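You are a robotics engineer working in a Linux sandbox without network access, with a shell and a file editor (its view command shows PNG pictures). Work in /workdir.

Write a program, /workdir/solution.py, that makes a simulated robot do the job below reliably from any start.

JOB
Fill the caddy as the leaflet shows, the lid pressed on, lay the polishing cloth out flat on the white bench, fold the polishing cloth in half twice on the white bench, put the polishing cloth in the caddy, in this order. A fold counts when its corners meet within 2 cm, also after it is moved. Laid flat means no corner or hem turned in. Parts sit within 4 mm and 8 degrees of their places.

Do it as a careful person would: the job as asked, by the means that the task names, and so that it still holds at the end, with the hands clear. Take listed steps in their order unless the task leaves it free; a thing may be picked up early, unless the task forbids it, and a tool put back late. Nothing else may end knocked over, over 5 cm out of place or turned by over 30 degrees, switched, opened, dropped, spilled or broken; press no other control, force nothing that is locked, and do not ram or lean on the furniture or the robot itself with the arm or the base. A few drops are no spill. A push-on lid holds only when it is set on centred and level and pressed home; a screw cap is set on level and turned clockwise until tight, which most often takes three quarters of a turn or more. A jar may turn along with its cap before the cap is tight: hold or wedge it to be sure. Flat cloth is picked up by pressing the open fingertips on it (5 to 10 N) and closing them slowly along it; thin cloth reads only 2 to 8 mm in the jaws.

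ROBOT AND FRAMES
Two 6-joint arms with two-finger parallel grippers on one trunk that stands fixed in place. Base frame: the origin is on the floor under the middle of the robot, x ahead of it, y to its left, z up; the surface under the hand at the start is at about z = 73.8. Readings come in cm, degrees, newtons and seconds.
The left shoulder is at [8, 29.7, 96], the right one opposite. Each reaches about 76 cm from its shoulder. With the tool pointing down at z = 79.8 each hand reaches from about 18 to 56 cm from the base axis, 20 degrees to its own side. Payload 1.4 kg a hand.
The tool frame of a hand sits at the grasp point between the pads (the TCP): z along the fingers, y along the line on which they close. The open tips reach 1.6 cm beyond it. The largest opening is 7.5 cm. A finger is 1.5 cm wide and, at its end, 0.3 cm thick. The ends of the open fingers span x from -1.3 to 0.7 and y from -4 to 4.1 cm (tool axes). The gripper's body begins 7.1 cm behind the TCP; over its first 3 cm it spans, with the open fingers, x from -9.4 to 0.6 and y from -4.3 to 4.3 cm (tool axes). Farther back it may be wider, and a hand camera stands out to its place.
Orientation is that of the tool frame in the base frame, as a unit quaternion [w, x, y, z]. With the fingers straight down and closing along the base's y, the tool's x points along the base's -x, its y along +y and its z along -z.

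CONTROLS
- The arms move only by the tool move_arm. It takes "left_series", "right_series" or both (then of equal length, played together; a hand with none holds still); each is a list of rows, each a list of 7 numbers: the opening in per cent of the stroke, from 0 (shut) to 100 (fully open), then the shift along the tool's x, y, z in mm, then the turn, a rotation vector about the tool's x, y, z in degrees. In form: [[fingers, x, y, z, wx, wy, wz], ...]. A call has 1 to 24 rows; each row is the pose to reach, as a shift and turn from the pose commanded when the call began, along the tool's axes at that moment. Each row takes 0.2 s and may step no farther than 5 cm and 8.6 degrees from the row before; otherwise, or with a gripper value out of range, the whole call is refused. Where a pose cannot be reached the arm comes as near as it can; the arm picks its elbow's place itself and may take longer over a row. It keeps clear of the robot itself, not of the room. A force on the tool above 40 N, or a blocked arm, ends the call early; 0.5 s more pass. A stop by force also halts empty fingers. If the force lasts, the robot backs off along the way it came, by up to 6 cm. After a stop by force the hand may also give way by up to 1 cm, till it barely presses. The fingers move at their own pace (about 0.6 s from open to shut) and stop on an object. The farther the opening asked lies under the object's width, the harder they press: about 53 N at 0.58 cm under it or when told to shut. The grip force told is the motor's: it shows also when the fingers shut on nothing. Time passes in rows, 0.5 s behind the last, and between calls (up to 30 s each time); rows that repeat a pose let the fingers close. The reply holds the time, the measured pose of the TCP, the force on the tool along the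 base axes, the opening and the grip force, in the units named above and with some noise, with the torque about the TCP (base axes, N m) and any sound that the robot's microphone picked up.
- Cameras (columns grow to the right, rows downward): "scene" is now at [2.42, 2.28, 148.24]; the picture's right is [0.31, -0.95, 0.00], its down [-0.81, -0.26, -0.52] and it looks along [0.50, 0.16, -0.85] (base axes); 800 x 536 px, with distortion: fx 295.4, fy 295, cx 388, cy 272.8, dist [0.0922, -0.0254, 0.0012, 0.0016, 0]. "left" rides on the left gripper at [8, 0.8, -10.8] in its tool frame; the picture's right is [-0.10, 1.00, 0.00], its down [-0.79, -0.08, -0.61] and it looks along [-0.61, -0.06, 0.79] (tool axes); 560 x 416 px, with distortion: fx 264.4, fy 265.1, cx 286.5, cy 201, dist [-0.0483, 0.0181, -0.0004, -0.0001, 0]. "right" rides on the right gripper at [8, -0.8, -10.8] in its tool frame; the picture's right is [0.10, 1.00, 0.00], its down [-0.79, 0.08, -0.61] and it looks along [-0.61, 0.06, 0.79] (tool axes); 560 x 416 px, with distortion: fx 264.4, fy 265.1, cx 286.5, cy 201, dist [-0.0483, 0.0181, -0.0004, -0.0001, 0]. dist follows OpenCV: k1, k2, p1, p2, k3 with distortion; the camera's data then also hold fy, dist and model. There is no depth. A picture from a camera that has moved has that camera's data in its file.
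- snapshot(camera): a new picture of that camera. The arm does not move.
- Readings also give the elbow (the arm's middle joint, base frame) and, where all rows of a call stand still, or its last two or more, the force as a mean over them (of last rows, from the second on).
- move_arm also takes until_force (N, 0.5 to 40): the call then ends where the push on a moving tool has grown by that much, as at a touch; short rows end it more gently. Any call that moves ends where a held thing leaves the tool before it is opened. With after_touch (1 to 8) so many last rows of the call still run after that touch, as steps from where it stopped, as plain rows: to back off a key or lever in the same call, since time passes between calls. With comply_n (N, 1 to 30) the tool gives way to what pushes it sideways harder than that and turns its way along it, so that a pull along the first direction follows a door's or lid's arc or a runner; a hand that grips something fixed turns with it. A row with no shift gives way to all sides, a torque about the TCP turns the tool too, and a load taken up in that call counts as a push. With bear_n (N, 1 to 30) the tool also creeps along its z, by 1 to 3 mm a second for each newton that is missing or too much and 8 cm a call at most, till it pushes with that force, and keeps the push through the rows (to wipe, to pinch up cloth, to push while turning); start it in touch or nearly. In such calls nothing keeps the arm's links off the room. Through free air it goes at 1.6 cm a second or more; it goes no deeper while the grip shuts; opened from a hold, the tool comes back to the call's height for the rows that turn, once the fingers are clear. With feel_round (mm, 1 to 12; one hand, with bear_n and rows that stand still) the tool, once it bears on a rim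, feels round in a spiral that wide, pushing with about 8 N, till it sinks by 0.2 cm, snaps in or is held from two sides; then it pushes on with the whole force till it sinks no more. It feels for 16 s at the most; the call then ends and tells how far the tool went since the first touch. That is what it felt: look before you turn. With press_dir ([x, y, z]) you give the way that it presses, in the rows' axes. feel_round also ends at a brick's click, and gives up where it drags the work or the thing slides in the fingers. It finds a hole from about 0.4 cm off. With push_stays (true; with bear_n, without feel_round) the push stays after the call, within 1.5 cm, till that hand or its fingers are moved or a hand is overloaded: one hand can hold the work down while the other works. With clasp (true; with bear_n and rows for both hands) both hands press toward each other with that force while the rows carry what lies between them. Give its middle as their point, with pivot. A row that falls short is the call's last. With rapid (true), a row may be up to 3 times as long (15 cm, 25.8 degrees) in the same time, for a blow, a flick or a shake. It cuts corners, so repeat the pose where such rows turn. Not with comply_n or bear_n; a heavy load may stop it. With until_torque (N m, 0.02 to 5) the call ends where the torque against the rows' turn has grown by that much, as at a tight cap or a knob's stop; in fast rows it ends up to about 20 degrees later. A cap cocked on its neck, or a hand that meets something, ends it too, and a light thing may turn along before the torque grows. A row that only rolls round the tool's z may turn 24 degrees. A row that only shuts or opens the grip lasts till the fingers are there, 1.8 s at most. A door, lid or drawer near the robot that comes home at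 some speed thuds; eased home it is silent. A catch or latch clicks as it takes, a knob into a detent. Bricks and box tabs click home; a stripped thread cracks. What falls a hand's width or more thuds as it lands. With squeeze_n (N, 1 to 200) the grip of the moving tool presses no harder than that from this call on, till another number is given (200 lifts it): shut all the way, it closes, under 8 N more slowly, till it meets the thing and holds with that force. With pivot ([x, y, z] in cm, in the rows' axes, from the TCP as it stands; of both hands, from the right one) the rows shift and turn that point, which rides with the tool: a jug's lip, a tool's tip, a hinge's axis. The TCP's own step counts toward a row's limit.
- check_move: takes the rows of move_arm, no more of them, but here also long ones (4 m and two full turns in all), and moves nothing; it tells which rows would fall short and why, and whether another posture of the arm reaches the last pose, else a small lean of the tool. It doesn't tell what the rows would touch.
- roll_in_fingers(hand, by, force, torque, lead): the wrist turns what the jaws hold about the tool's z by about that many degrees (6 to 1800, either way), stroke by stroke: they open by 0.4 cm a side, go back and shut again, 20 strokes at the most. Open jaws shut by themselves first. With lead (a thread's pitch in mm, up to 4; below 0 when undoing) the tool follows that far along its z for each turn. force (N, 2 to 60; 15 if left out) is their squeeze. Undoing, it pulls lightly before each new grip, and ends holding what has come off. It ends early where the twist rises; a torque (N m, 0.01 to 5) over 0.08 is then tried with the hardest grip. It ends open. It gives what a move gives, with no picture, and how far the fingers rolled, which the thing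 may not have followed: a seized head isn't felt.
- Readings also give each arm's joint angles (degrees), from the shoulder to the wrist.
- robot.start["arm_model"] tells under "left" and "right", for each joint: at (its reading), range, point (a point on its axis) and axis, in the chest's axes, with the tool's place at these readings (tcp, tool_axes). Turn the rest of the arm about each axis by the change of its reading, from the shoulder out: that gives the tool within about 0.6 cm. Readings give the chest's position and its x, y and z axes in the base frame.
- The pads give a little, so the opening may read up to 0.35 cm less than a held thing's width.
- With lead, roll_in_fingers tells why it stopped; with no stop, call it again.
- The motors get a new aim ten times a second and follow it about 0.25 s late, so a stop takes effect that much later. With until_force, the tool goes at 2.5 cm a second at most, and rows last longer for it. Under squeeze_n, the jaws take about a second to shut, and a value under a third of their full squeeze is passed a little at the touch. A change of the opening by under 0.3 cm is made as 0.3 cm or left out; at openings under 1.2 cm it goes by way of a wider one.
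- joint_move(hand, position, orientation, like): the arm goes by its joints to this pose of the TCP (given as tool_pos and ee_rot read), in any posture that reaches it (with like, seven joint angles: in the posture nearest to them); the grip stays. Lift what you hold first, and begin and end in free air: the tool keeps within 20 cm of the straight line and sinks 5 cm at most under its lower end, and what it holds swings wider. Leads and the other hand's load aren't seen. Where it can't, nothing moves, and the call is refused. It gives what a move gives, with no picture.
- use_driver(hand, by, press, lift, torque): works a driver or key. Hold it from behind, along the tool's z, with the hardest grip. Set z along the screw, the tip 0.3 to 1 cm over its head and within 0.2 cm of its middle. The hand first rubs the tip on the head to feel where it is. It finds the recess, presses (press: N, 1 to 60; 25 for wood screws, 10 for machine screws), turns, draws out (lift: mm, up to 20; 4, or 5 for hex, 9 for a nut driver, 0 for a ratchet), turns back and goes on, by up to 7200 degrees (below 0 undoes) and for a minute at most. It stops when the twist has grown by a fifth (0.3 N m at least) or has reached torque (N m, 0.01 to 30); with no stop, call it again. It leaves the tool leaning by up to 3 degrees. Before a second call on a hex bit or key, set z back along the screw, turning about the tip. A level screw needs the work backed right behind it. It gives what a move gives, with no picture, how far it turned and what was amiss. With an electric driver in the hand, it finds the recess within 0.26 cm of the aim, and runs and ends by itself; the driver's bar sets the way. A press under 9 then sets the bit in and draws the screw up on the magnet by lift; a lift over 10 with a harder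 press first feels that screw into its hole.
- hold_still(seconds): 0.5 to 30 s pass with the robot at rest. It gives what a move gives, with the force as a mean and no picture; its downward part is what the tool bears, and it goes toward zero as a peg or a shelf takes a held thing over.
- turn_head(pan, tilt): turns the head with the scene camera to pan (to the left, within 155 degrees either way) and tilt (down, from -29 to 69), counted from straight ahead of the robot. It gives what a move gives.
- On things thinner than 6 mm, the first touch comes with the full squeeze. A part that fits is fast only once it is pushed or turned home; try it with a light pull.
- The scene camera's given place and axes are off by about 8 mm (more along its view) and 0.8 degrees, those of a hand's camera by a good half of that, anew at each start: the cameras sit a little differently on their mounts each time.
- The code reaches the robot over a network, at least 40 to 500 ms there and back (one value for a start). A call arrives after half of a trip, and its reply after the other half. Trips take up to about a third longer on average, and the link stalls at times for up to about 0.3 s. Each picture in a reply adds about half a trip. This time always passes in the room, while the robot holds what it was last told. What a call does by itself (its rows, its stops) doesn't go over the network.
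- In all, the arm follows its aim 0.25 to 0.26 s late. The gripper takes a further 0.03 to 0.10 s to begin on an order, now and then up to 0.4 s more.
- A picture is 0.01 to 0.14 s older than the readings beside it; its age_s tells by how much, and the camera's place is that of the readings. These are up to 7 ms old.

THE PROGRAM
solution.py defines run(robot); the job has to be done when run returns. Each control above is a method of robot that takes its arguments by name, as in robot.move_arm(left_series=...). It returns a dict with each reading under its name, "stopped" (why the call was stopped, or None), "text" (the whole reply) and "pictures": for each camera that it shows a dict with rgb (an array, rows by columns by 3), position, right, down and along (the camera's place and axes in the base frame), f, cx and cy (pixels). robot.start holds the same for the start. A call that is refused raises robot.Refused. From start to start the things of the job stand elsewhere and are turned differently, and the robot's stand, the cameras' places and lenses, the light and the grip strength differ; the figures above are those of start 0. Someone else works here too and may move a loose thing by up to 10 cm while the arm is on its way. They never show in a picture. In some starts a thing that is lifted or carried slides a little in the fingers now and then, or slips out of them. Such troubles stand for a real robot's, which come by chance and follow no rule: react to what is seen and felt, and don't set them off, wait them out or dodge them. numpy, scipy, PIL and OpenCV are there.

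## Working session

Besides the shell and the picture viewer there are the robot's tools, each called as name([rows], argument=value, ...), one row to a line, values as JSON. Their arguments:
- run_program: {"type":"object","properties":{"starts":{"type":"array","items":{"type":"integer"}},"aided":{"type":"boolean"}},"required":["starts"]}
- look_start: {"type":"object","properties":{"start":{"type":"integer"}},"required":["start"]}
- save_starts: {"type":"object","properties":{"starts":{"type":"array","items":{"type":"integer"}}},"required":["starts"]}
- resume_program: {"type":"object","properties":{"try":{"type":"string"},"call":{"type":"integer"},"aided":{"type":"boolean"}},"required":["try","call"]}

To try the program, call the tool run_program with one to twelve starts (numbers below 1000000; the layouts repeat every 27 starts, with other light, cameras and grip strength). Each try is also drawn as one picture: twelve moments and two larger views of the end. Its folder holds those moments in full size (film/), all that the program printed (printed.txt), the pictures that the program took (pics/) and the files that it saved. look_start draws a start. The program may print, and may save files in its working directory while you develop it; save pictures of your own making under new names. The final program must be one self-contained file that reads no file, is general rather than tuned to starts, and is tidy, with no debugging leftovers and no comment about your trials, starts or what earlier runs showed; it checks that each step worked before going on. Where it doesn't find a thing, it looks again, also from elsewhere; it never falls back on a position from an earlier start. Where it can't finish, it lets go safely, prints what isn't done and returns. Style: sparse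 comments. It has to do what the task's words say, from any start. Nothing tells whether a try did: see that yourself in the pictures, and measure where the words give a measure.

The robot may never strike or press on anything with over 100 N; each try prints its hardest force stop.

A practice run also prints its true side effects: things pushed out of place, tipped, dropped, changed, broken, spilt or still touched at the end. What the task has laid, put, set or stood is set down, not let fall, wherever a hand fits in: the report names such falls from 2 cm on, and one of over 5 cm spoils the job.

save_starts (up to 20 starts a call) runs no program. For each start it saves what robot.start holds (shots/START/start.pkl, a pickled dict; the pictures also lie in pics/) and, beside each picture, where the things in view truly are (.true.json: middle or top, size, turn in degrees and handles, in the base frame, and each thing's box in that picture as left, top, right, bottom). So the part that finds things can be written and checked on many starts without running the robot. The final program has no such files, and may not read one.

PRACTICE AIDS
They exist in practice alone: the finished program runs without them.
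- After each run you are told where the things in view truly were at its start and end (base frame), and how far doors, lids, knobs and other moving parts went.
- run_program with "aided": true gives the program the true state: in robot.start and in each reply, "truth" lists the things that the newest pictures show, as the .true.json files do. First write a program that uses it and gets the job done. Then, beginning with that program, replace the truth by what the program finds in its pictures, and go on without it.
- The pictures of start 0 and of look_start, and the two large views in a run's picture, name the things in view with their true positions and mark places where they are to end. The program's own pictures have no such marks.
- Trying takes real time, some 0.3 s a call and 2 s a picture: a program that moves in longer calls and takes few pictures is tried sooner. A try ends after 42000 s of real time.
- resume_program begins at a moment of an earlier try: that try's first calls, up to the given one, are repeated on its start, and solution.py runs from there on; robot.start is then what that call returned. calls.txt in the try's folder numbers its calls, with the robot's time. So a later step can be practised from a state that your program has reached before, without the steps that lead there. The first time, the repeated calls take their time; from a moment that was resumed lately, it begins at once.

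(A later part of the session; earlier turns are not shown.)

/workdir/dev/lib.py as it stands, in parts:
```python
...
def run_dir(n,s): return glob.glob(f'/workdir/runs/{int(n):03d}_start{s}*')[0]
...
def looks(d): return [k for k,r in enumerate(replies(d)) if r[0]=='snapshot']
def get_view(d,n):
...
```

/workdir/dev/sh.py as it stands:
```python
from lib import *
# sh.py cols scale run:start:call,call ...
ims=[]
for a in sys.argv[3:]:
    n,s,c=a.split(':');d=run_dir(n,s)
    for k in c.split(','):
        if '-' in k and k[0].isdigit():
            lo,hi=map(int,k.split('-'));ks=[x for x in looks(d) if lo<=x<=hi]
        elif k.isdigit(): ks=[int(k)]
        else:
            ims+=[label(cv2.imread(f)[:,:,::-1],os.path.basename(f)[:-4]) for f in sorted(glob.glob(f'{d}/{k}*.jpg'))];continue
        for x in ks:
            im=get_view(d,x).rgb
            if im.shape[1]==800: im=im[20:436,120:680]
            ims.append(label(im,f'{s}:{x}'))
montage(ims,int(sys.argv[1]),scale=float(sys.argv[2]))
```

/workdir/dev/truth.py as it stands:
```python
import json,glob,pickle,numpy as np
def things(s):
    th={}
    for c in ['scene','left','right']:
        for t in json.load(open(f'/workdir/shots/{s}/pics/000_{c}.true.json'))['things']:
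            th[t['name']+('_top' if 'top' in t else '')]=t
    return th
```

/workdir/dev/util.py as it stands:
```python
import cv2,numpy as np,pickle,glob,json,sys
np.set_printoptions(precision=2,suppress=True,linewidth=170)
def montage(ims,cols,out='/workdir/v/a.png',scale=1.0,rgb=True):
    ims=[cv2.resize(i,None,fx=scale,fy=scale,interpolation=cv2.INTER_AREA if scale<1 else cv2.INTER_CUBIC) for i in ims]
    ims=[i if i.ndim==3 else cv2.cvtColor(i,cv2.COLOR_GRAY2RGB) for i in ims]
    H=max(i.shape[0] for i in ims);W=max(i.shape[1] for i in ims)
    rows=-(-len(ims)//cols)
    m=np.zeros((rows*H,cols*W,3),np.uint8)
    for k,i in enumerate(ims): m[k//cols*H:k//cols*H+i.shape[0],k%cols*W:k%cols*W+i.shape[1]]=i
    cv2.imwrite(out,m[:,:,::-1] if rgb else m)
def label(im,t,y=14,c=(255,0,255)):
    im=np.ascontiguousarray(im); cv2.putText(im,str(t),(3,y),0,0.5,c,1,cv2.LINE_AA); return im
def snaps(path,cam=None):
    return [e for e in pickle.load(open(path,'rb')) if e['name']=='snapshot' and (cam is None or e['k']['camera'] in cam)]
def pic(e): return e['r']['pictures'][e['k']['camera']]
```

run_program(starts=[0,4,8,9,10,11], aided=true)

```text
start 0: the program ran to its end; ended at 1313 s after 683 calls; force stops 0; side effects: none; picture: runs/044_start0/film.png
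truly, at the start (base frame, cm): caddy middle [46.2, -12.1, 75.3], turned -82.0 degrees; beeswax tin middle [56.1, 29.7, 76.0], turned 144.0 degrees; round wax brush middle [44.3, 9.9, 79.3], turned -113.0 degrees; small oil flask middle [62.3, 19.0, 77.9], turned -163.0 degrees; cork block middle [32.2, 19.9, 76.2], turned 8.0 degrees; tin lid middle [47.4, 19.7, 74.3], turned -8.0 degrees; polishing cloth middle [40.2, 47.3, 75.9], its own corners [[43.9, 43.3, 73.9], [48.3, 48.9, 75.6], [37.1, 49.9, 78.7], [27.5, 44.0, 73.9]], 22% lying open; white bench top [57.0, 19.7, 73.8], turned -81.0 degrees; caddy top [42.2, -12.6, 74.4], turned -82.0 degrees; brush stand middle [52.2, 5.8, 75.0], turned -81.0 degrees
truly, at the end (base frame, cm): caddy middle [46.2, -12.1, 75.3], turned -82.0 degrees; beeswax tin middle [56.1, -3.5, 76.6], turned 111.0 degrees; round wax brush middle [56.6, -8.7, 79.9], turned -137.0 degrees; small oil flask middle [57.3, -13.1, 78.5], turned -36.0 degrees; cork block middle [58.0, -18.4, 76.8], turned -83.0 degrees; tin lid middle [56.1, -3.5, 78.5], turned -25.0 degrees; polishing cloth middle [40.5, 31.1, 74.2], its own corners [[48.8, 15.0, 73.9], [52.5, 41.5, 73.9], [30.9, 46.6, 74.8], [26.1, 19.4, 75.0]], 80% lying open; white bench top [57.0, 19.7, 73.8], turned -81.0 degrees; caddy top [42.2, -12.6, 74.4], turned -82.0 degrees
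KeyError: 'enough'
tin@50 lid@88 brush@120 flask@176 cork@205 a24 a36 a28 a51 365:the cloth wasn't gripped a51 a87 a79 a91 a77 a98 a79 a98 a79 a79 a79 real 2143s

start 4: the program ran to its end; ended at 426 s after 258 calls; force stops 0; side effects: none; picture: runs/044_start4/film.png
truly, at the start (base frame, cm): caddy middle [43.0, -33.7, 74.8], turned -100.0 degrees; beeswax tin middle [32.7, -2.9, 75.5], turned -146.0 degrees; round wax brush middle [33.4, 7.2, 78.8], turned 91.0 degrees; small oil flask middle [59.5, 1.8, 77.4], turned -46.0 degrees; cork block middle [51.6, -3.2, 75.7], turned 156.0 degrees; tin lid middle [61.3, -7.7, 73.8], turned 1.0 degrees; polishing cloth middle [48.0, 27.1, 75.3], its own corners [[50.8, 25.7, 73.3], [57.2, 31.7, 74.9], [47.4, 32.2, 76.4], [33.8, 25.1, 73.3]], 27% lying open; white bench top [59.0, -2.8, 73.3], turned -95.0 degrees; caddy top [39.1, -32.9, 73.8], turned -100.0 degrees; brush stand middle [51.0, -15.2, 74.5], turned -95.0 degrees; leaflet middle [77.3, -15.7, 86.5], turned -90.0 degrees
truly, at the end (base frame, cm): caddy middle [43.0, -33.7, 74.8], turned -100.0 degrees; beeswax tin middle [54.7, -28.6, 76.1], turned -106.0 degrees; round wax brush middle [53.8, -33.6, 79.4], turned 30.0 degrees; small oil flask middle [53.0, -38.1, 78.0], turned -28.0 degrees; cork block middle [51.9, -43.8, 77.3], turned 80.0 degrees; tin lid middle [54.7, -28.6, 77.9], turned -20.0 degrees; polishing cloth middle [48.0, 27.1, 75.3], its own corners [[50.8, 25.7, 73.3], [57.2, 31.7, 74.9], [47.4, 32.2, 76.4], [33.8, 25.1, 73.3]], 27% lying open; white bench top [59.0, -2.8, 73.3], turned -95.0 degrees; caddy top [39.0, -33.0, 73.8], turned -100.0 degrees; sawdust sack middle [26.8, -76.8, 82.4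]; black bag middle [6.1, -78.0, 79.6]
Stopped, as the cork isn't in its place. Not packed: cork, cloth.
41:the place for the tin wasn't reached tin@78 lid@106 brush@147 flask@171 213:the cork has moved 219:the cork has moved 225:the cork has moved 231:the cork has moved 237:the cork has moved 243:the cork has moved 249:the cork has moved 255:the cork has moved MEET [ 8.9 15.7] all 24.4 real 424s

start 8: the program ran to its end; ended at 1208 s after 628 calls; force stops 0; side effects: none; picture: runs/044_start8/film.png
truly, at the start (base frame, cm): caddy middle [43.3, -35.8, 74.5], turned 95.0 degrees; beeswax tin middle [40.4, -9.2, 75.2], turned -154.0 degrees; round wax brush middle [62.6, -11.0, 78.5], turned -18.0 degrees; small oil flask middle [43.5, -20.6, 77.2], turned 171.0 degrees; cork block middle [62.1, 7.3, 75.4], turned 7.0 degrees; tin lid middle [54.2, 1.4, 73.6], turned 74.0 degrees; polishing cloth middle [45.7, 29.8, 75.1], its own corners [[49.3, 26.7, 73.1], [53.8, 34.4, 76.2], [46.0, 34.9, 74.2], [32.7, 26.7, 73.1]], 24% lying open; white bench top [60.1, -1.3, 73.0], turned -88.0 degrees; caddy top [47.2, -35.4, 73.6], turned 95.0 degrees; brush stand middle [53.6, -14.5, 74.2], turned -88.0 degrees
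truly, at the end (base frame, cm): caddy middle [43.2, -35.8, 74.5], turned 95.0 degrees; beeswax tin middle [33.0, -44.0, 75.8], turned 153.0 degrees; cork block middle [31.7, -29.1, 76.0], turned -84.0 degrees; tin lid middle [33.0, -44.0, 77.7], turned 20.0 degrees; polishing cloth middle [51.4, 9.9, 73.8], its own corners [[45.8, 16.9, 73.5], [36.3, 2.8, 73.1], [55.8, -2.3, 73.1], [61.9, 11.4, 76.3]], 55% lying open; white bench top [60.1, -1.3, 73.0], turned -88.0 degrees; brush stand middle [53.6, -14.5, 74.2], turned -88.0 degrees
KeyError: 'enough'
tin@38 lid@69 brush@90 flask@113 cork@138 a24 a45 a97 229:the cloth wasn't where it had been seen a97 F18 a57 a90 390:the cloth wasn't gripped a94 a96 F51 493:the cloth wasn't gripped F51 G25 a26 a44 a56 real 2073s

start 9: the program ran to its end; ended at 690 s after 376 calls; force stops 0; side effects: none; picture: runs/044_start9/film.png
truly, at the start (base frame, cm): caddy middle [50.2, -45.2, 75.1], turned -102.0 degrees; beeswax tin middle [47.3, -7.4, 75.8], turned 157.0 degrees; round wax brush middle [47.3, -15.4, 79.1], turned -65.0 degrees; small oil flask middle [56.3, -12.9, 77.8], turned -119.0 degrees; cork block middle [34.8, -8.0, 76.0], turned -176.0 degrees; tin lid middle [68.1, -8.0, 74.2], turned -56.0 degrees; polishing cloth middle [46.3, 16.8, 75.6], its own corners [[48.3, 12.4, 73.7], [53.8, 18.0, 74.5], [46.2, 22.1, 75.3], [32.5, 16.7, 73.7]], 24% lying open; white bench top [63.6, -11.7, 73.6], turned -99.0 degrees; caddy top [46.2, -44.3, 74.2], turned -102.0 degrees; brush stand middle [54.8, -23.5, 74.8], turned -99.0 degrees
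truly, at the end (base frame, cm): caddy middle [50.2, -45.2, 75.1], turned -102.0 degrees; beeswax tin middle [62.2, -40.3, 76.4], turned 86.0 degrees; round wax brush middle [61.1, -45.4, 79.7], turned -96.0 degrees; small oil flask middle [60.3, -49.9, 78.4], turned -100.0 degrees; cork block middle [59.1, -55.1, 76.6], turned 78.0 degrees; tin lid middle [62.2, -40.3, 78.3], turned -115.0 degrees; polishing cloth middle [45.1, -50.4, 76.3], its own corners [[54.4, -51.2, 74.3], [53.0, -38.8, 74.6], [50.9, -51.9, 74.9], [49.3, -45.6, 74.3]], 29% lying open; white bench top [63.6, -11.7, 73.6], turned -99.0 degrees; caddy top [46.2, -44.3, 74.2], turned -102.0 degrees; sawdust sack middle [26.6, -83.4, 82.8]; black bag middle [5.9, -83.2, 80.0]
tin@42 46:the lid has moved lid@76 brush@102 flask@131 cork@162 a25 a67 a92 a97 F50 308:the cloth wasn't where it had been seen F50 312:the cloth wasn't where it had been seen F50 325:the cloth wasn't where it had been seen F49 G26 MEET [12.5  6.5] all 13.3 real 1071s

start 10: the program ran to its end; ended at 900 s after 479 calls; force stops 0; side effects: none; picture: runs/044_start10/film.png
truly, at the start (base frame, cm): caddy middle [35.4, -41.9, 76.2], turned -95.0 degrees; beeswax tin middle [28.3, -11.1, 76.9], turned 23.0 degrees; round wax brush middle [54.3, -28.4, 80.2], turned 10.0 degrees; small oil flask middle [38.3, -20.0, 78.9], turned -179.0 degrees; cork block middle [50.9, 3.9, 77.1], turned -42.0 degrees; tin lid middle [56.5, -14.5, 75.3], turned 1.0 degrees; polishing cloth middle [53.4, 14.1, 76.9], its own corners [[56.1, 9.4, 74.8], [63.0, 7.8, 76.5], [54.3, 16.6, 81.1], [40.9, 18.4, 74.8]], 23% lying open; white bench top [57.3, -14.6, 74.7], turned -105.0 degrees; caddy top [31.4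, -41.6, 75.3], turned -95.0 degrees; brush stand middle [47.3, -25.4, 75.9], turned -105.0 degrees
truly, at the end (base frame, cm): caddy middle [35.4, -41.9, 76.2], turned -95.0 degrees; beeswax tin middle [46.9, -35.8, 77.5], turned -21.0 degrees; round wax brush middle [46.4, -40.9, 80.8], turned -5.0 degrees; small oil flask middle [46.0, -45.4, 79.5], turned 96.0 degrees; cork block middle [45.4, -50.8, 77.7], turned -96.0 degrees; tin lid middle [46.9, -35.8, 79.4], turned -23.0 degrees; polishing cloth middle [41.3, 11.2, 75.0], its own corners [[30.8, -0.4, 75.4], [39.4, 26.3, 75.5], [38.4, 27.2, 74.9], [30.6, -1.2, 75.5]], 50% lying open; white bench top [57.3, -14.6, 74.7], turned -105.0 degrees; caddy top [31.4, -41.6, 75.3], turned -95.0 degrees; brush stand middle [47.3, -25.4, 75.9], turned -105.0 degrees
KeyError: 'enough'
ed behind F49 317:a layer of the cloth stayed behind F49 333:a layer of the cloth stayed behind F49 359:a layer of the cloth stayed behind F50 376:a layer of the cloth stayed behind F50 393:a layer of the cloth stayed behind F50 409:a layer of the cloth stayed behind F50 425:a layer of the cloth stayed behind F50 461:a layer of the cloth stayed behind F50 477:a layer of the cloth stayed behind F50 real 1311s

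start 11: the program ran to its end; ended at 1313 s after 692 calls; force stops 0; side effects: none; picture: runs/044_start11/film.png
truly, at the start (base frame, cm): caddy middle [40.9, -38.5, 75.7], turned -95.0 degrees; beeswax tin middle [56.3, -0.8, 76.4], turned -13.0 degrees; round wax brush middle [55.5, -12.2, 79.7], turned -153.0 degrees; small oil flask middle [45.5, -15.3, 78.3], turned 97.0 degrees; cork block middle [29.2, -5.1, 76.6], turned -17.0 degrees; tin lid middle [38.6, -8.2, 74.7], turned 20.0 degrees; polishing cloth middle [49.4, 21.3, 76.5], its own corners [[52.6, 16.6, 74.2], [58.5, 20.8, 76.4], [50.3, 25.4, 80.8], [38.0, 20.9, 74.3]], 20% lying open; white bench top [59.8, -10.3, 74.2], turned -102.0 degrees; caddy top [36.9, -38.2, 74.7], turned -95.0 degrees; brush stand middle [50.3, -21.6, 75.4], turned -102.0 degrees; leaflet middle [76.4, -16.2, 87.4], turned -101.0 degrees
truly, at the end (base frame, cm): caddy middle [40.9, -38.5, 75.7], turned -95.0 degrees; beeswax tin middle [52.1, -32.3, 77.0], turned -48.0 degrees; round wax brush middle [51.8, -37.4, 80.3], turned 171.0 degrees; small oil flask middle [51.5, -42.0, 78.9], turned 11.0 degrees; cork block middle [51.0, -47.3, 77.2], turned -94.0 degrees; tin lid middle [52.1, -32.3, 78.8], turned -14.0 degrees; polishing cloth middle [52.8, 2.1, 74.4], its own corners [[51.1, 18.3, 74.9], [50.0, 17.6, 75.1], [42.7, -10.9, 74.2], [43.5, -10.2, 74.4]], 50% lying open; white bench top [59.8, -10.3, 74.2], turned -102.0 degrees; caddy top [36.9, -38.2, 74.7], turned -95.0 degrees; brush stand middle [50.3, -21.6, 75.4], turned -102.0 degrees
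KeyError: 'enough'
tin@46 lid@75 brush@95 flask@125 138:the cork has slipped cork@188 a22 a65 a93 a99 F45 a53 a52 a52 a46 a53 554:the left hand didn't get to the cloth a52 a53 a52 a52 a52 real 2313s
```

```bash
cd /workdir; dev/lg 44 0 360 999 'follow\|route\| obs \|touch\|STAGE\| inf \|^ \| hold \|pinch' 200 | head -50; python dev/sh.py 5 0.9 '44:0:c'
```

```text
361 580s ! {'right': "row 1 (row 1: the arm would meet the robot's body; short by 3.8 cm and 4.0 degrees)"}
365 586s SLIP the cloth wasn't gripped
373 601s CLOTH 0 area 0.51 flaw 19.59 open 0.51 
392 640s stretch 28.08 26.24
393 641s lay 3.39 l [ 2 17]>[42 32] roll -88>-49 tilt -12 bank 0 lean 26 r [-7 42]>[33 57] roll -22>20 tilt 24 bank 0 lean 14
403 676s CLOTH 0 area 0.87 flaw 3.89 open 0.87 
421 712s stretch 29.06 27.35
422 713s lay 0.27 l [43 28]>[10 16] roll -72>-100 tilt 0 bank 0 lean 0 r [33 54]>[ 0 42] roll 58>26 tilt 46 bank 0 lean 0
432 741s CLOTH 0 area 0.79 flaw 4.58 open 0.80 
460 793s stretch 30.03 27.37
461 794s lay 7.27 l [ 5 11]>[42 24] roll -134>-96 tilt 0 bank 0 lean 8 r [-4 37]>[32 51] roll -41>-5 tilt 12 bank 0 lean 31
472 833s CLOTH 0 area 0.91 flaw 2.37 [-2.3 0.2 -3.1 -0.3] 0.70 0.50 open 0.92 [0.1 1.4 0.3 0.6] 
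489 870s stretch 26.94 25.21
490 871s lay -0.09 l [42 29]>[ 9 17] roll -71>-99 tilt -12 bank 0 lean 0 r [33 53]>[ 0 41] roll 57>26 tilt 46 bank 0 lean 0
500 899s CLOTH 0 area 0.77 flaw 5.26 open 0.78 
520 937s stretch 29.67 26.86
521 938s lay 5.87 l [ 2 16]>[42 31] roll -69>-29 tilt -12 bank 0 lean 30 r [-7 42]>[33 57] roll -22>20 tilt 12 bank 0 lean 24
531 975s CLOTH 0 area 0.98 flaw 1.40 [-1.8 0.6 0.3 -0.6] 1.10 0.80 open 0.98 [0.1 1.6 0.5 0.6] 
550 1012s stretch 29.76 27.12
551 1013s lay 0.24 l [42 28]>[10 16] roll -72>-100 tilt 0 bank 0 lean 0 r [33 54]>[ 0 42] roll 58>26 tilt 46 bank 0 lean 0
561 1041s CLOTH 0 area 0.79 flaw 4.45 open 0.80 
580 1078s stretch 28.12 25.91
581 1079s lay 2.49 l [ 2 17]>[42 32] roll -68>-28 tilt 0 bank 0 lean 19 r [-7 42]>[33 57] roll -22>20 tilt 24 bank 0 lean 14
591 1112s CLOTH 0 area 0.98 flaw 1.40 [-1.5 0.4 0. -0.4] 2.00 1.30 open 0.98 [0.2 0.1 0.8 1. ] 
610 1150s stretch 29.92 27.08
611 1151s lay 0.23 l [42 28]>[10 16] roll -72>-100 tilt 0 bank 0 lean 0 r [33 54]>[ 0 42] roll 58>26 tilt 46 bank 0 lean 0
621 1179s CLOTH 0 area 0.79 flaw 4.92 open 0.80 
639 1217s stretch 29.07 26.80
640 1218s lay 0.54 l [42 28]>[10 16] roll -72>-100 tilt 0 bank 0 lean 0 r [33 54]>[ 0 42] roll 57>26 tilt 46 bank 0 lean 0
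650 1246s CLOTH 0 area 0.79 flaw 4.53 open 0.80 
669 1284s stretch 28.44 26.26
670 1285s lay 0.49 l [42 28]>[10 16] roll -72>-99 tilt 0 bank 0 lean 0 r [33 54]>[ 0 42] roll 57>26 tilt 46 bank 0 lean 0
680 1313s CLOTH 0 area 0.79 flaw 5.01 open 0.80 
680 1313s Traceback (most recent call last):
```

View /workdir/v/a.png

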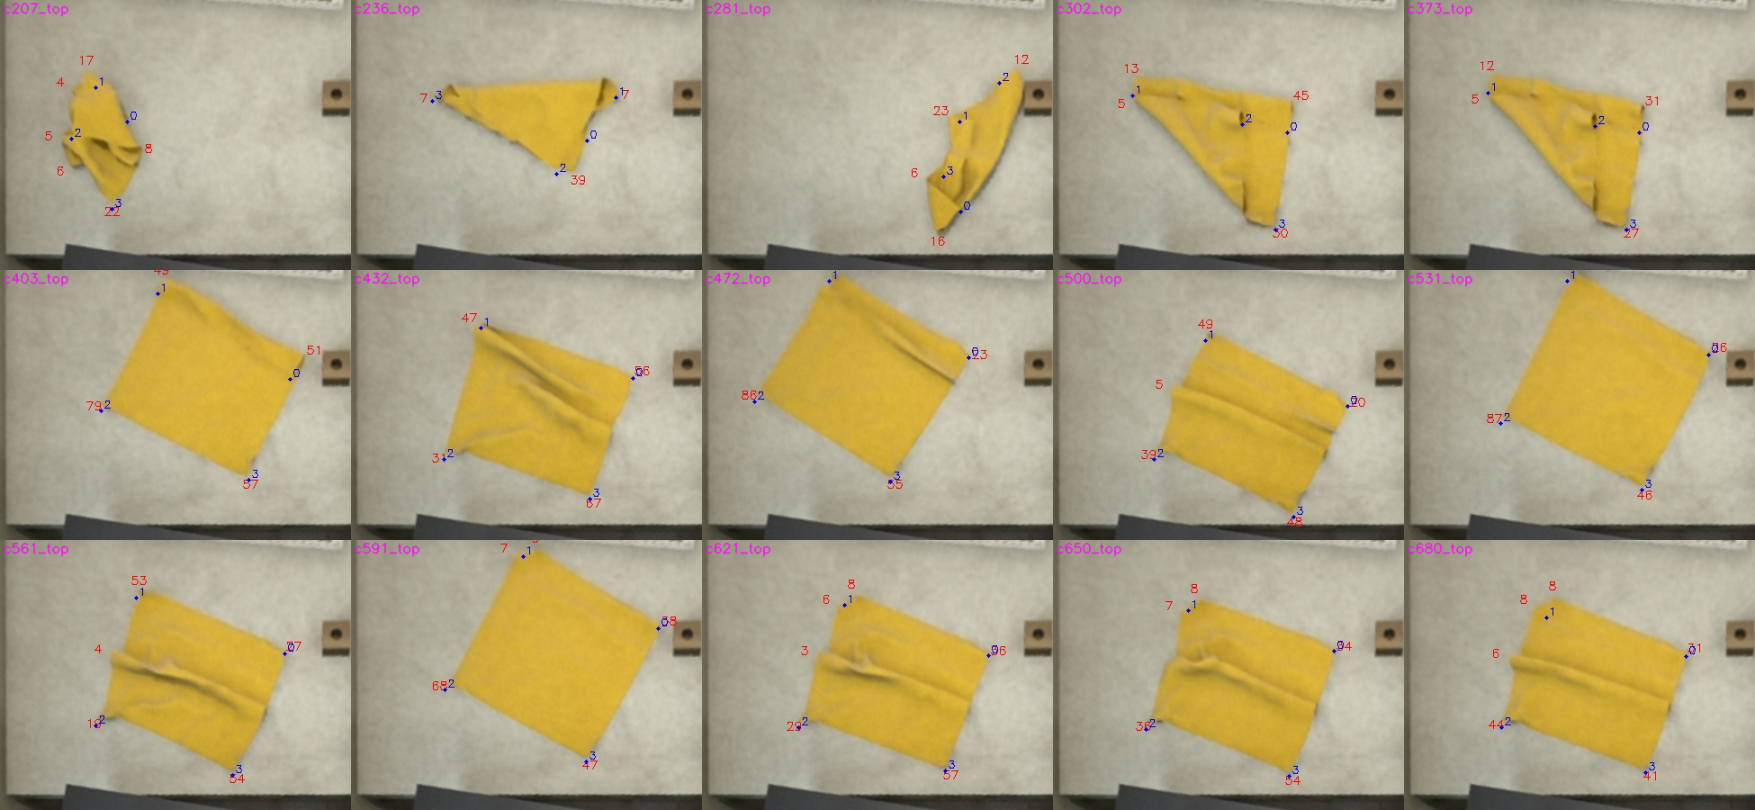

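```bash
cd /workdir; dev/lg 44 8 215 300 'follow\|route\| obs \|touch\|STAGE\| inf \|^ \| hold ' 200 | head -40;  dev/lg 44 8 430 560 'follow\|route\| obs \|touch\|STAGE\| inf \|^ \| hold ' 200 | head -40; python dev/sh.py 5 0.9 '44:8:c'
```

```text
215 356s lay -4.68 l [-2 19]>[40 26] roll -88>-89 tilt 12 bank 0 lean 16 r [-7 46]>[36 54] roll 16>59 tilt 46 bank 0 lean 0
219 371s ! {'left': "row 4 (row 4: the arm can't take that pose from this posture; short by 0.8 cm and 1.0 degrees)"}
226 387s CLOTH 0 area 0.97 flaw 0.91 [-0.3 -0.4 -1.1 -0.4] 0.60 1.20 open 0.98 [0.1 1.5 0.1 0.6] 
226 387s lay 0.10 l [13 22]>[23 23] roll -89>-89 tilt 0 bank 0 lean 0 r [ 8 49]>[18 50] roll 36>47 tilt 12 bank 0 lean 0
229 394s corner None seen-true 
229 394s SLIP the cloth wasn't where it had been seen
231 398s CLOTH 0 area 0.97 flaw 0.91 [-0.3 -0.4 -1.1 -0.4] 0.60 1.20 open 0.98 [0.1 1.5 0.1 0.6] 
231 398s lay 0.10 l [13 22]>[23 23] roll -89>-89 tilt 0 bank 0 lean 0 r [ 8 49]>[18 50] roll 36>47 tilt 12 bank 0 lean 0
233 406s corner [-0.5 -0. ] seen-true [-0.4 -0.3 -0. ]
239 416s ! {'stopped': 'stopped in row 3 (left hand): the held thing left the tool; the commanded pose is now the measure
240 417s pinch left 0.00 [-100.24 0. 0. ]
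244 420s corner [-0.5 -0.1] seen-true [-0.5 -0.4 -0.1]
249 429s pinch left 1.06 [-100.24 0. 0. ]
251 432s corner [ 1.4 -1.2] seen-true [ 0.3 -0.7 -0.4]
256 442s pinch right 0.21 [79.76 12. 0. ]
259 448s stretch 30.50 27.77
260 449s lay -4.25 l [ 5 20]>[16 22] roll -88>-89 tilt 35 bank 50 lean 0 r [ 0 47]>[11 49] roll 27>41 tilt 0 bank -50 lean 0
265 466s corner [-1.1 4. ] seen-true [-0.1 0. -0.3]
266 466s corner [1.6 1.3] seen-true [-0.4 -0.3 -0.4]
269 471s DOWN l z 1.1 1.08 0[-0.4 0.4 0.5] 1[-1.2 -1.6 0.3] MEET [2.2 1.3] all 29.1
270 471s DOWN r z 1.1 0.23 2[-1.4 -1.5 0.4] 3[-1.7 -0.6 1.3] MEET [2.2 1.3] all 29.1
274 476s DOWN l z 11.3 1.41 0[-0.5 0.2 10.7] 1[ 0.8 -3.6 0.1] MEET [11.3 12.9] all 32.2
275 476s DOWN r z 11.5 1.43 2[1.9 2.1 0.3] 
279 492s CLOTH 1 area 0.18 flaw 15.14 open 0.19 MEET [ 5.4 12.8] all 14.3
287 514s pinch right 0.27 [116.78 46. 0. ]
295 528s pinch left 0.84 [-63.22 46. 0. ]
434 810s pinch left 0.21 [-96.45 0. 0. ]
436 813s corner [ 0.3 -1.5] seen-true [ 0.2 -0.7 -0.6]
442 823s pinch right 0.19 [83.55 12. 0. ]
445 829s stretch 30.09 27.53
446 830s lay -4.25 l [ 5 20]>[16 22] roll -88>-88 tilt 35 bank 50 lean 0 r [ 0 47]>[11 49] roll 27>41 tilt 0 bank -50 lean 0
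451 847s corner [-0.3 1.7] seen-true [-0.2 -0.3 -0.7]
452 847s corner [0.1 0.5] seen-true [ 0. -0.5 -0.1]
455 852s DOWN l z 1.1 0.21 0[-1.4 -1.3 0.7] 1[ 0.2 -0.2 1.4] MEET [2.1 2. ] all 29.6
456 852s DOWN r z 1.0 0.19 2[-0.4 -1.1 1.7] 3[-1.3 -1.8 0.1] MEET [2.1 2. ] all 29.6
460 857s DOWN l z 11.0 1.41 0[2.6 1.2 0.7] 1[5.4 0.5 0.1] MEET [3. 1.6] all 30.3
461 857s DOWN r z 11.5 1.39 2[-1.3 2.6 1.2] 3[-0.8 1.5 0.1] MEET [3. 1.6] all 30.3
465 873s CLOTH 1 area 0.51 flaw 0.64 [ 0.3 0.1 -0.2 0.7] 0.90 0.70 open 0.52 [0.7 0.1 1.2 0.1] MEET [3. 1.6] all 30.3
465 873s lay 0.65 l [19 23]>[14 51] roll 1>37 tilt 24 bank 50 lean 21
467 878s corner [ 0.8 -0.3] seen-true [ 0.1 -0.2 -0.6]
472 888s pinch left 0.00 [ -9.44 24. -10. ]
475 890s corner [ 0.9 -0.8] seen-true [ 0.2 -0.4 -0.7]
481 904s ! {'stopped': 'stopped in row 4 (left hand): the held thing left the tool; the commanded pose is now the measure
482 905s pinch left 0.00 [ -9.44 24. -10. ]
486 908s corner [ 0.9 -1.1] seen-true [ 0. -0.4 -0.9]
491 918s pinch left 0.02 [ -9.44 24. -10. ]
493 920s SLIP the cloth wasn't gripped
495 924s CLOTH 1 area 0.51 flaw 0.91 [ 0.2 0.3 0. -0.5] 1.30 0.90 open 0.51 [1. 0.1 1. 0.1] MEET [2.8 1.6] all 29.5
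495 924s lay 0.55 l [19 22]>[14 49] roll 2>37 tilt 24 bank 50 lean 18
497 931s corner [-0.4 -0.3] seen-true [-1.7 0.1 -0.9]
503 944s ! {'stopped': 'stopped in row 3 (left hand): the held thing left the tool; the commanded pose is now the measure
504 945s pinch left 0.02 [ -8.01 24. -10. ]
508 948s corner [-0.4 -0.9] seen-true [-1.3 0. -1. ]
513 961s ! {'stopped': 'stopped in row 4 (left hand): the held thing left the tool; the commanded pose is now the measure
514 962s pinch left 0.00 [ -8.01 24. -10. ]
518 965s corner [-0.8 -1.1] seen-true [-0.3 -1.7 0. ]
523 975s pinch left 0.25 [ -8.01 24. -10. ]
525 977s DOWN l z 7.5 0.25 0[-1.4 -2. 9.1] 1[-3.8 -1.9 8.7] MEET [2.3 1.6] all 21.3
526 977s stayed (np.float64(1.0), np.float64(0.0))
528 981s corner [-0.5 1.5] seen-true [-0. -0.5 0. ]
531 985s DOWN l z 1.1 0.25 0[-1.1 -1.5 1.8] 1[-2.9 -1.1 2.1] 2[-3.2 -1.7 0.6] 3[-4.5 -0.8 0.1] MEET [1.9 1.6] all 3.8
534 990s ! {'left': 'row 1 (row 1: the arm would meet the other arm; short by 0.9 cm and 1.0 degrees)'}
535 990s DOWN l z 4.3 1.35 0[0.4 0.5 1. ] 1[-1.3 1.1 1.6] 2[-1. 0.9 0.5] 3[-2.1 1.9 0.1] MEET [1.9 1.5] all 3.0
538 996s CLOTH 2 area 0.25 flaw 1.17 [ 0.6 -1.5 -0. 0.5] 1.30 0.90 open 0.26 [1. 1.6 0.5 0.1] MEET [1.9 1.5] all 3.0
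545 1013s pinch right 0.25 [81.59 46. 0. ]
552 1028s pinch left 0.21 [ 81.59 -35. -0. ]
```

View /workdir/v/a.png

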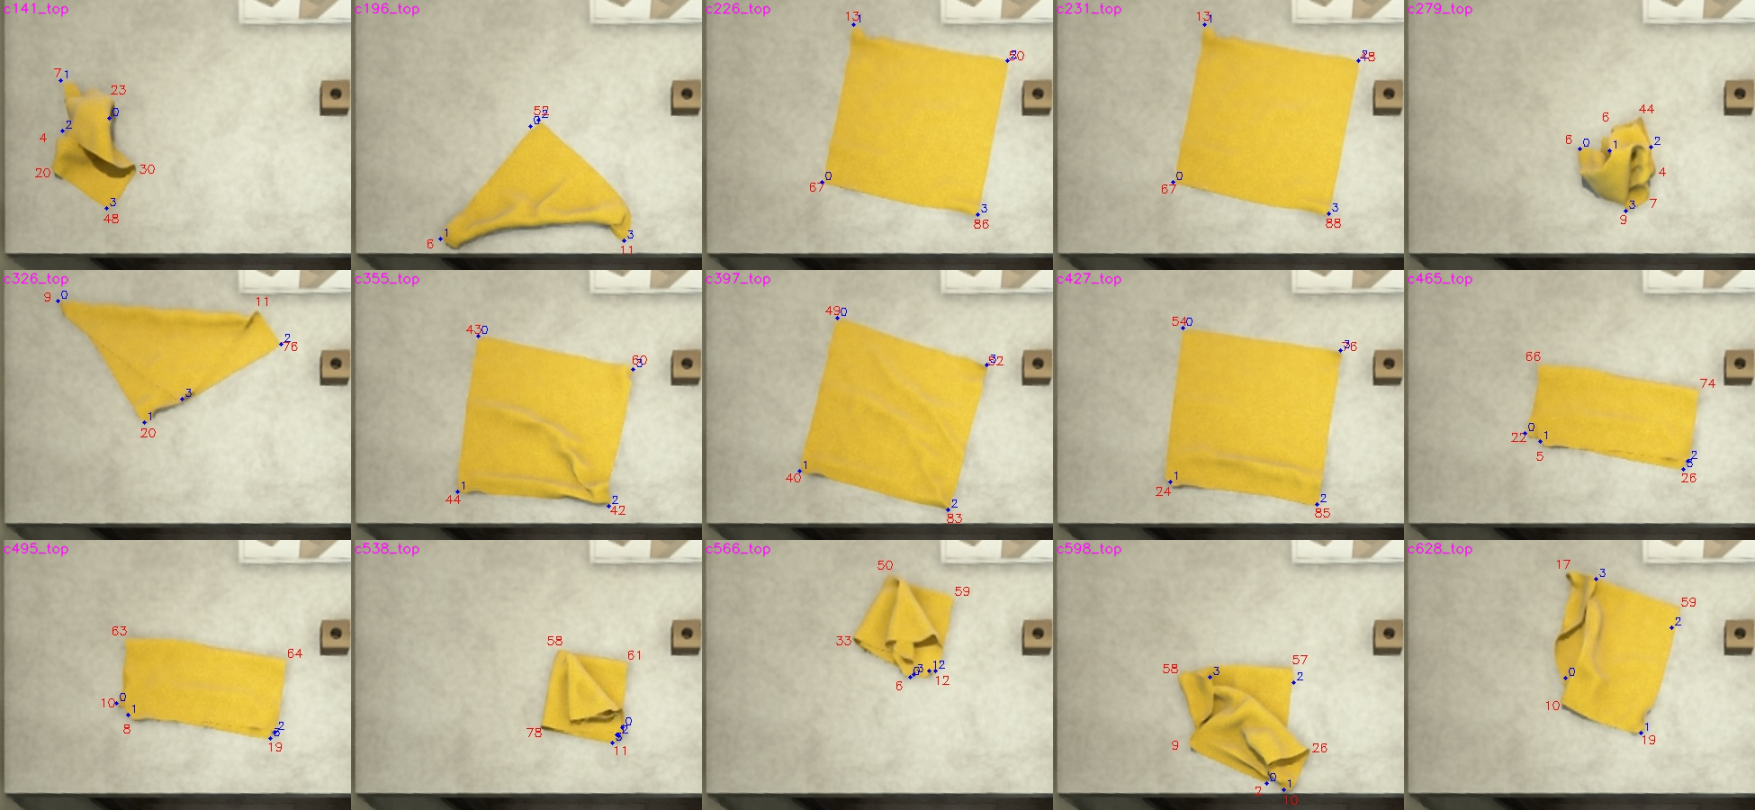

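```bash
cd /workdir; X='follow\|route\| obs \|touch\|STAGE\| inf \|^ \| hold '; dev/lg 44 9 280 380 "$X" 170 | head -40; echo; dev/lg 44 10 270 335 "$X" 170 | head -22; echo; dev/lg 44 11 290 345 "$X" 170 | head -18; python dev/sh.py 6 0.55 '44:9:p3,k3' '44:10:p30,p31'
```

```text
284 492s pinch right 0.20 [79.14 12. 0. ]
287 499s stretch 30.34 28.17
288 500s lay -4.77 l [-1 24]>[10 24] roll -71>-76 tilt 12 bank 50 lean 0 r [-1 52]>[10 52] roll 41>54 tilt 0 bank -50 lean 0
293 518s corner [ 0.5 -1.1] seen-true [ 0.2 -1.2 -0.1]
294 518s corner [ 0.4 -1.2] seen-true [ 0. 0. -0.1]
297 522s DOWN l z 0.9 0.18 2[-1.1 -1.3 0.1] 3[-0.6 -0.3 1.3] MEET [1.7 1.6] all 29.6
298 522s DOWN r z 0.9 0.20 0[-1. -0.8 1.7] 1[-1. -1.6 0.2] MEET [1.7 1.6] all 29.6
302 528s DOWN l z 11.5 1.39 2[0.4 2.3 0.1] 3[1.2 2.4 0.6] MEET [0.6 0.9] all 29.7
303 528s DOWN r z 11.7 1.39 0[-0.7 2.5 0.4] 1[-0.7 2. 0.1] MEET [0.6 0.9] all 29.7
306 536s CLOTH 1 area 0.50 flaw 0.43 [-0.1 -0.1 -0. -0. ] 0.60 0.40 open 0.51 [0.4 0.1 0.1 0.6] MEET [0.6 0.9] all 29.7
306 536s lay 1.25 l [12 53]>[13 25] roll 40>11 tilt 24 bank -50 lean 0
308 543s corner None seen-true 
308 543s SLIP the cloth wasn't where it had been seen
310 549s CLOTH 1 area 0.50 flaw 0.43 [-0.1 -0.1 -0. -0. ] 0.60 0.40 open 0.51 [0.4 0.1 0.1 0.6] MEET [0.6 0.9] all 29.7
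310 549s lay 1.25 l [12 53]>[13 25] roll 40>11 tilt 24 bank -50 lean 0
312 557s corner None seen-true 
312 557s SLIP the cloth wasn't where it had been seen
314 563s CLOTH 1 area 0.50 flaw 0.44 [-0.1 -0.1 -0. -0. ] 0.60 0.40 open 0.51 [0.4 0.1 0.1 0.6] MEET [0.6 0.9] all 29.7
314 563s lay 1.25 l [12 53]>[13 25] roll 40>11 tilt 24 bank -50 lean 0
316 571s corner [ 0.5 -0.2] seen-true [-0.1 -0.5 -0.3]
322 582s pinch left 0.00 [-11.82 24. 10. ]
325 584s corner None seen-true 
325 584s SLIP the cloth wasn't where it had been seen
327 590s CLOTH 1 area 0.49 flaw 0.80 [-0.1 -0.8 -0. -1. ] 0.30 0.20 open 0.51 [0.5 0.1 0.1 0.6] MEET [1.2 0.9] all 29.2
327 590s lay 0.85 l [10 54]>[14 28] roll 38>10 tilt 24 bank -50 lean 0
329 598s corner [-0.5 -1.1] seen-true [-0.5 -0.8 0. ]
335 609s pinch left 0.27 [-15.87 24. 10. ]
337 611s DOWN l z 7.0 0.27 0[-3.5 -2.4 8.4] 1[-1.3 -3.7 6.9] MEET [3. 0.9] all 19.9
338 611s stayed (np.float64(1.0), np.float64(0.0))
340 616s corner None seen-true 
343 620s DOWN l z 1.1 0.27 0[-1.9 -2.1 2.4] 1[-1.9 2.3 3.3] 2[-4.7 -2.1 0.1] 3[-4.3 -1.7 0.6] MEET [4.5 0.8] all 6.1
347 626s DOWN l z 11.5 1.36 0[-2.1 1.1 0.1] 1[-2.4 1.9 2.3] 2[-3. 2.2 0.1] 3[-2.6 2.5 0.4] MEET [1.5 2.3] all 2.4
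349 630s CLOTH 2 area 0.26 flaw 0.82 [ 1.1 -0. 0.2 -0.3] 1.00 0.70 open 0.26 [0.1 2.3 0.1 0.4] MEET [1.5 2.3] all 2.4
349 630s lay 1.24 r [11 32]>[25 77] roll 31>1 tilt 0 bank -40 lean 0
351 640s corner [-1.5 0.1] seen-true [-1.3 -0.6 0. ]
356 652s pinch right 0.20 [ 75.84 0. -10. ]
358 653s DOWN r z 6.7 0.20 0[-7.9 -7.8 0.1] 1[-5.6 -1.3 8.2] 2[-6.8 -8.6 0.1] 3[-6.3 -8.3 0.5] MEET [10.6 0.7] all 11.0
359 653s stayed (np.float64(1.0), np.float64(0.4444444444444444))
363 667s track right caddy 0.23 [ 54.64 -42.27 73.49] False
364 667s track None caddy 0.64 [ 50.49 -45.23 73.49] False

273 508s corner [-0.9 -0.2] seen-true [-0.1 -1.4 -0.3]
274 508s corner [ 4.2 -2. ] seen-true [ 0.6 -0.7 -0.9]
277 513s DOWN l z 0.8 0.25 1[-1.3 0.2 0.7] 2[-0.7 -2.8 0.3] MEET [1.6 3. ] all 29.0
278 513s DOWN r z 1.0 0.17 0[0.1 0. 0.7] 3[-0.3 -1.4 0.3] MEET [1.6 3. ] all 29.0
282 524s DOWN l z 11.6 1.45 1[-0.2 1.3 0.7] 2[0.2 0.3 0.2] MEET [1.2 1.2] all 29.0
283 524s DOWN r z 11.7 1.38 0[-0.9 1.8 0.7] 3[-1.1 0.7 0.7] MEET [1.2 1.2] all 29.0
286 534s CLOTH 1 area 0.50 flaw 0.58 [-0.1 0.6 -0. -0.7] 0.60 0.40 open 0.51 [0.7 0.7 0.2 0.7] MEET [1.2 1.2] all 29.0
286 534s lay 0.35 l [12 19]>[11 46] roll -2>34 tilt 24 bank 50 lean 9
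288 541s corner [-0.5 0.5] seen-true [-1. 0. -0.1]
293 550s pinch left 0.17 [-17.14 24. -10. ]
295 553s DOWN l z 7.8 0.17 1[-3. -1.3 9.1] 2[-4.6 -9.2 0.2] MEET [ 1. 12.1] all 28.9
296 553s stayed (np.float64(1.0), np.float64(1.0))
300 562s SLIP a layer of the cloth stayed behind
302 565s CLOTH 1 area 0.49 flaw 0.76 [-0.2 -0.1 -0.2 -1. ] 0.40 0.30 open 0.50 [0.6 0.6 0.2 0.9] MEET [1. 1.7] all 29.0
302 565s lay 0.34 l [12 18]>[10 45] roll -2>34 tilt 24 bank 50 lean 8
304 573s corner [-0.2 -0.2] seen-true [-1. 0. -0.1]
310 584s pinch left 0.15 [-16.32 24. -10. ]
312 586s DOWN l z 7.8 0.15 1[-1.8 0.9 9.1] 2[-4. -9.4 0.1] MEET [ 1. 13.9] all 29.0
313 586s stayed (np.float64(1.0), np.float64(1.0))
317 595s SLIP a layer of the cloth stayed behind
319 599s CLOTH 1 area 0.49 flaw 0.61 [-0.2 0.2 -0.3 -0.8] 0.40 0.30 open 0.51 [0.6 0.9 0.2 1. ] MEET [1. 1.] all 29.1
319 599s lay 0.33 l [12 18]>[10 45] roll -3>34 tilt 24 bank 50 lean 7

290 454s stretch 26.92 24.68
291 455s lay -4.64 l [-8 26]>[35 26] roll -54>-65 tilt 35 bank 0 lean 11 r [-8 51]>[35 51] roll 10>60 tilt 12 bank 0 lean 5
301 485s CLOTH 0 area 0.99 flaw 0.71 [-0.9 -0.3 0.1 0.1] 0.70 0.50 open 0.99 [ 0.4 0.6 0.1 -0. ] 
301 485s lay 0.10 l [ 8 20]>[17 24] roll -97>-85 tilt 0 bank 0 lean 0 r [ 4 48]>[17 52] roll 22>48 tilt 12 bank 0 lean 0
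303 493s corner [0.4 0.3] seen-true [-0.5 1. -0.3]
309 503s pinch left 0.20 [-110.22 0. 0. ]
311 506s corner [ 2. -1.3] seen-true [0.7 0.3 0.1]
317 516s pinch right 0.20 [69.78 12. 0. ]
319 522s stretch 29.37 27.33
320 523s lay -4.25 l [-1 25]>[10 25] roll -80>-83 tilt 24 bank 50 lean 0 r [-1 52]>[10 52] roll 24>41 tilt -12 bank -50 lean 0
325 540s corner [0.2 1.9] seen-true [-0.2 0.4 -1.1]
326 540s corner [0.2 1.2] seen-true [ 0.1 0.5 -0.6]
329 544s DOWN l z 1.0 0.20 0[0.8 0.8 0.4] 1[-1.2 -1.5 0.9] MEET [3.1 1.7] all 28.9
330 544s DOWN r z 0.9 0.20 2[-1.2 -1.2 0. ] 3[-1.3 -0. 1.3] MEET [3.1 1.7] all 28.9
334 549s DOWN l z 11.9 1.40 0[2.6 4.4 0.4] 1[1.8 1.5 0.8] MEET [3.1 1.1] all 28.9
335 549s DOWN r z 11.4 1.40 2[-1.1 2.1 0. ] 3[-0.7 3.1 0.2] MEET [3.1 1.1] all 28.9
338 557s CLOTH 1 area 0.45 flaw 1.28 [-1.5 0.4 -1.7 -0.4] 0.60 0.40 open 0.47 [0.4 0.8 0. 0.2] MEET [3.1 1.1] all 28.9
```

View /workdir/v/a.png

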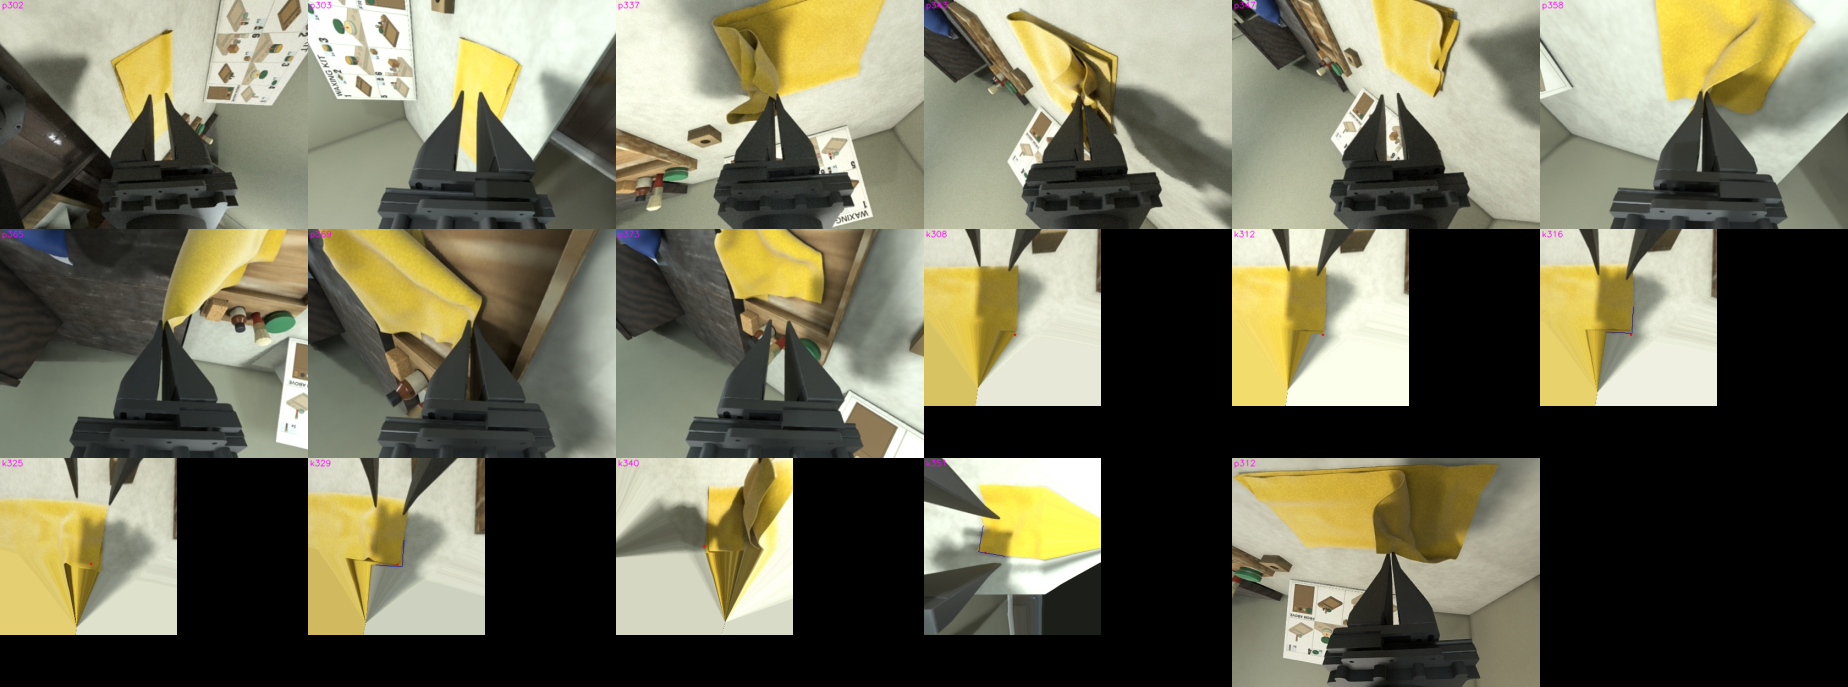

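```bash
cd /workdir; dev/lg 44 4 171 214 'follow\|route\| obs None\|track\|obs right \(caddy\|flask\|brush\|tin\|lid\|stand\)' 150 | head -50; cd dev; python - <<'E'
from lib import *
d=run_dir(44,4);print([k for k in looks(d) if 175<k<214])
v=get_view(d,[k for k in looks(d) if k<207][-2]);print(v.truth['cork block'])
E
```

```text
171 240s align flask seated [ 0.02 -0.1 0.17 2.39 0.35 119.99]
171 240s STAGE flask
171 240s PLAN cork -0.78 right 12 0 0 False
173 244s obs right cork 0.84 err [-0.61 0.3 -0.01]
175 246s obs right cork 0.80 err [-0.72 0.37 0.01]
176 248s at grasp [-0.08 -0.06 -0.19] [2.2, 1.5, 1.0]
179 251s obs right cork 0.88 err [-0.87 0.45 0.13]
181 257s obs right cork 0.86 err [-1.19 -0.38 -0.25]
183 260s obs right cork 0.64 err [-0.94 -0.27 -0.16]
183 260s align cork [-0.11 -0.01 0.12 0.45 -0.19 0.21]
185 261s obs right cork 0.74 err [-1.11 -0.18 -0.1 ]
185 261s align cork [-0.11 0.09 -0.12 0.02 0.12 0.34]
187 263s obs right cork 0.66 err [-0.81 -0.34 0.14]
187 263s align cork [-0.1 -0.27 -0.17 -0.55 -0.09 0.28]
189 265s obs right cork 0.72 err [-0.94 -0.22 -0.03]
189 265s align cork [-0.02 0.37 0.27 0.65 -0.3 0.2 ]
191 266s obs right cork 0.64 err [-0.97 -0.24 -0.19]
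191 266s align cork [-0.01 -0.17 -0.02 -0.39 -0.03 0.06]
193 268s obs right cork 0.65 err [-0.96 -0.18 0.06]
193 268s align cork [-0.01 -0.09 0.04 -0.17 -0.06 -0.03]
195 270s obs right cork 0.65 err [-0.95 -0.16 -0.13]
195 270s align cork in [ 0.05 0.28 2.29 0.61 -0.03 -0.01]
198 273s obs right cork 0.81 err [-0.91 -0.24 0.07]
200 275s obs right cork 0.72 err [-0.91 -0.15 -0.19]
200 275s align cork [ 0. 0.05 0.17 0.04 0.27 -0.17]
202 278s obs right cork 0.63 err [-0.94 -0.3 -0.19]
202 278s align cork in [0.07 0.09 2.13 0.18 0.04 0.12]
207 286s obs right cork 0.45 err [-0.65 0.3 -0.95]
207 286s align cork seated [ 0. 0. 0. 0. 0. -0.]
209 290s PLAN cork -1.24 right 0 180 -180 False
211 299s obs right cork 0.55 err [-2.43 29.07 -1.5 ]
213 301s obs right cork 0.40 err [-2.43 29.07 -1.49]
213 301s SLIP the cork has moved
[179, 181, 183, 185, 187, 189, 191, 193, 195, 198, 200, 202, 207, 209, 211, 213]
{'name': 'cork block', 'centre': [52.2, -43.3, 79.4], 'size': [3.6, 5.0, 4.8], 'yaw': 79.0, 'tilt': 3, 'foot_top_z': [76.8, 81.9]}
```

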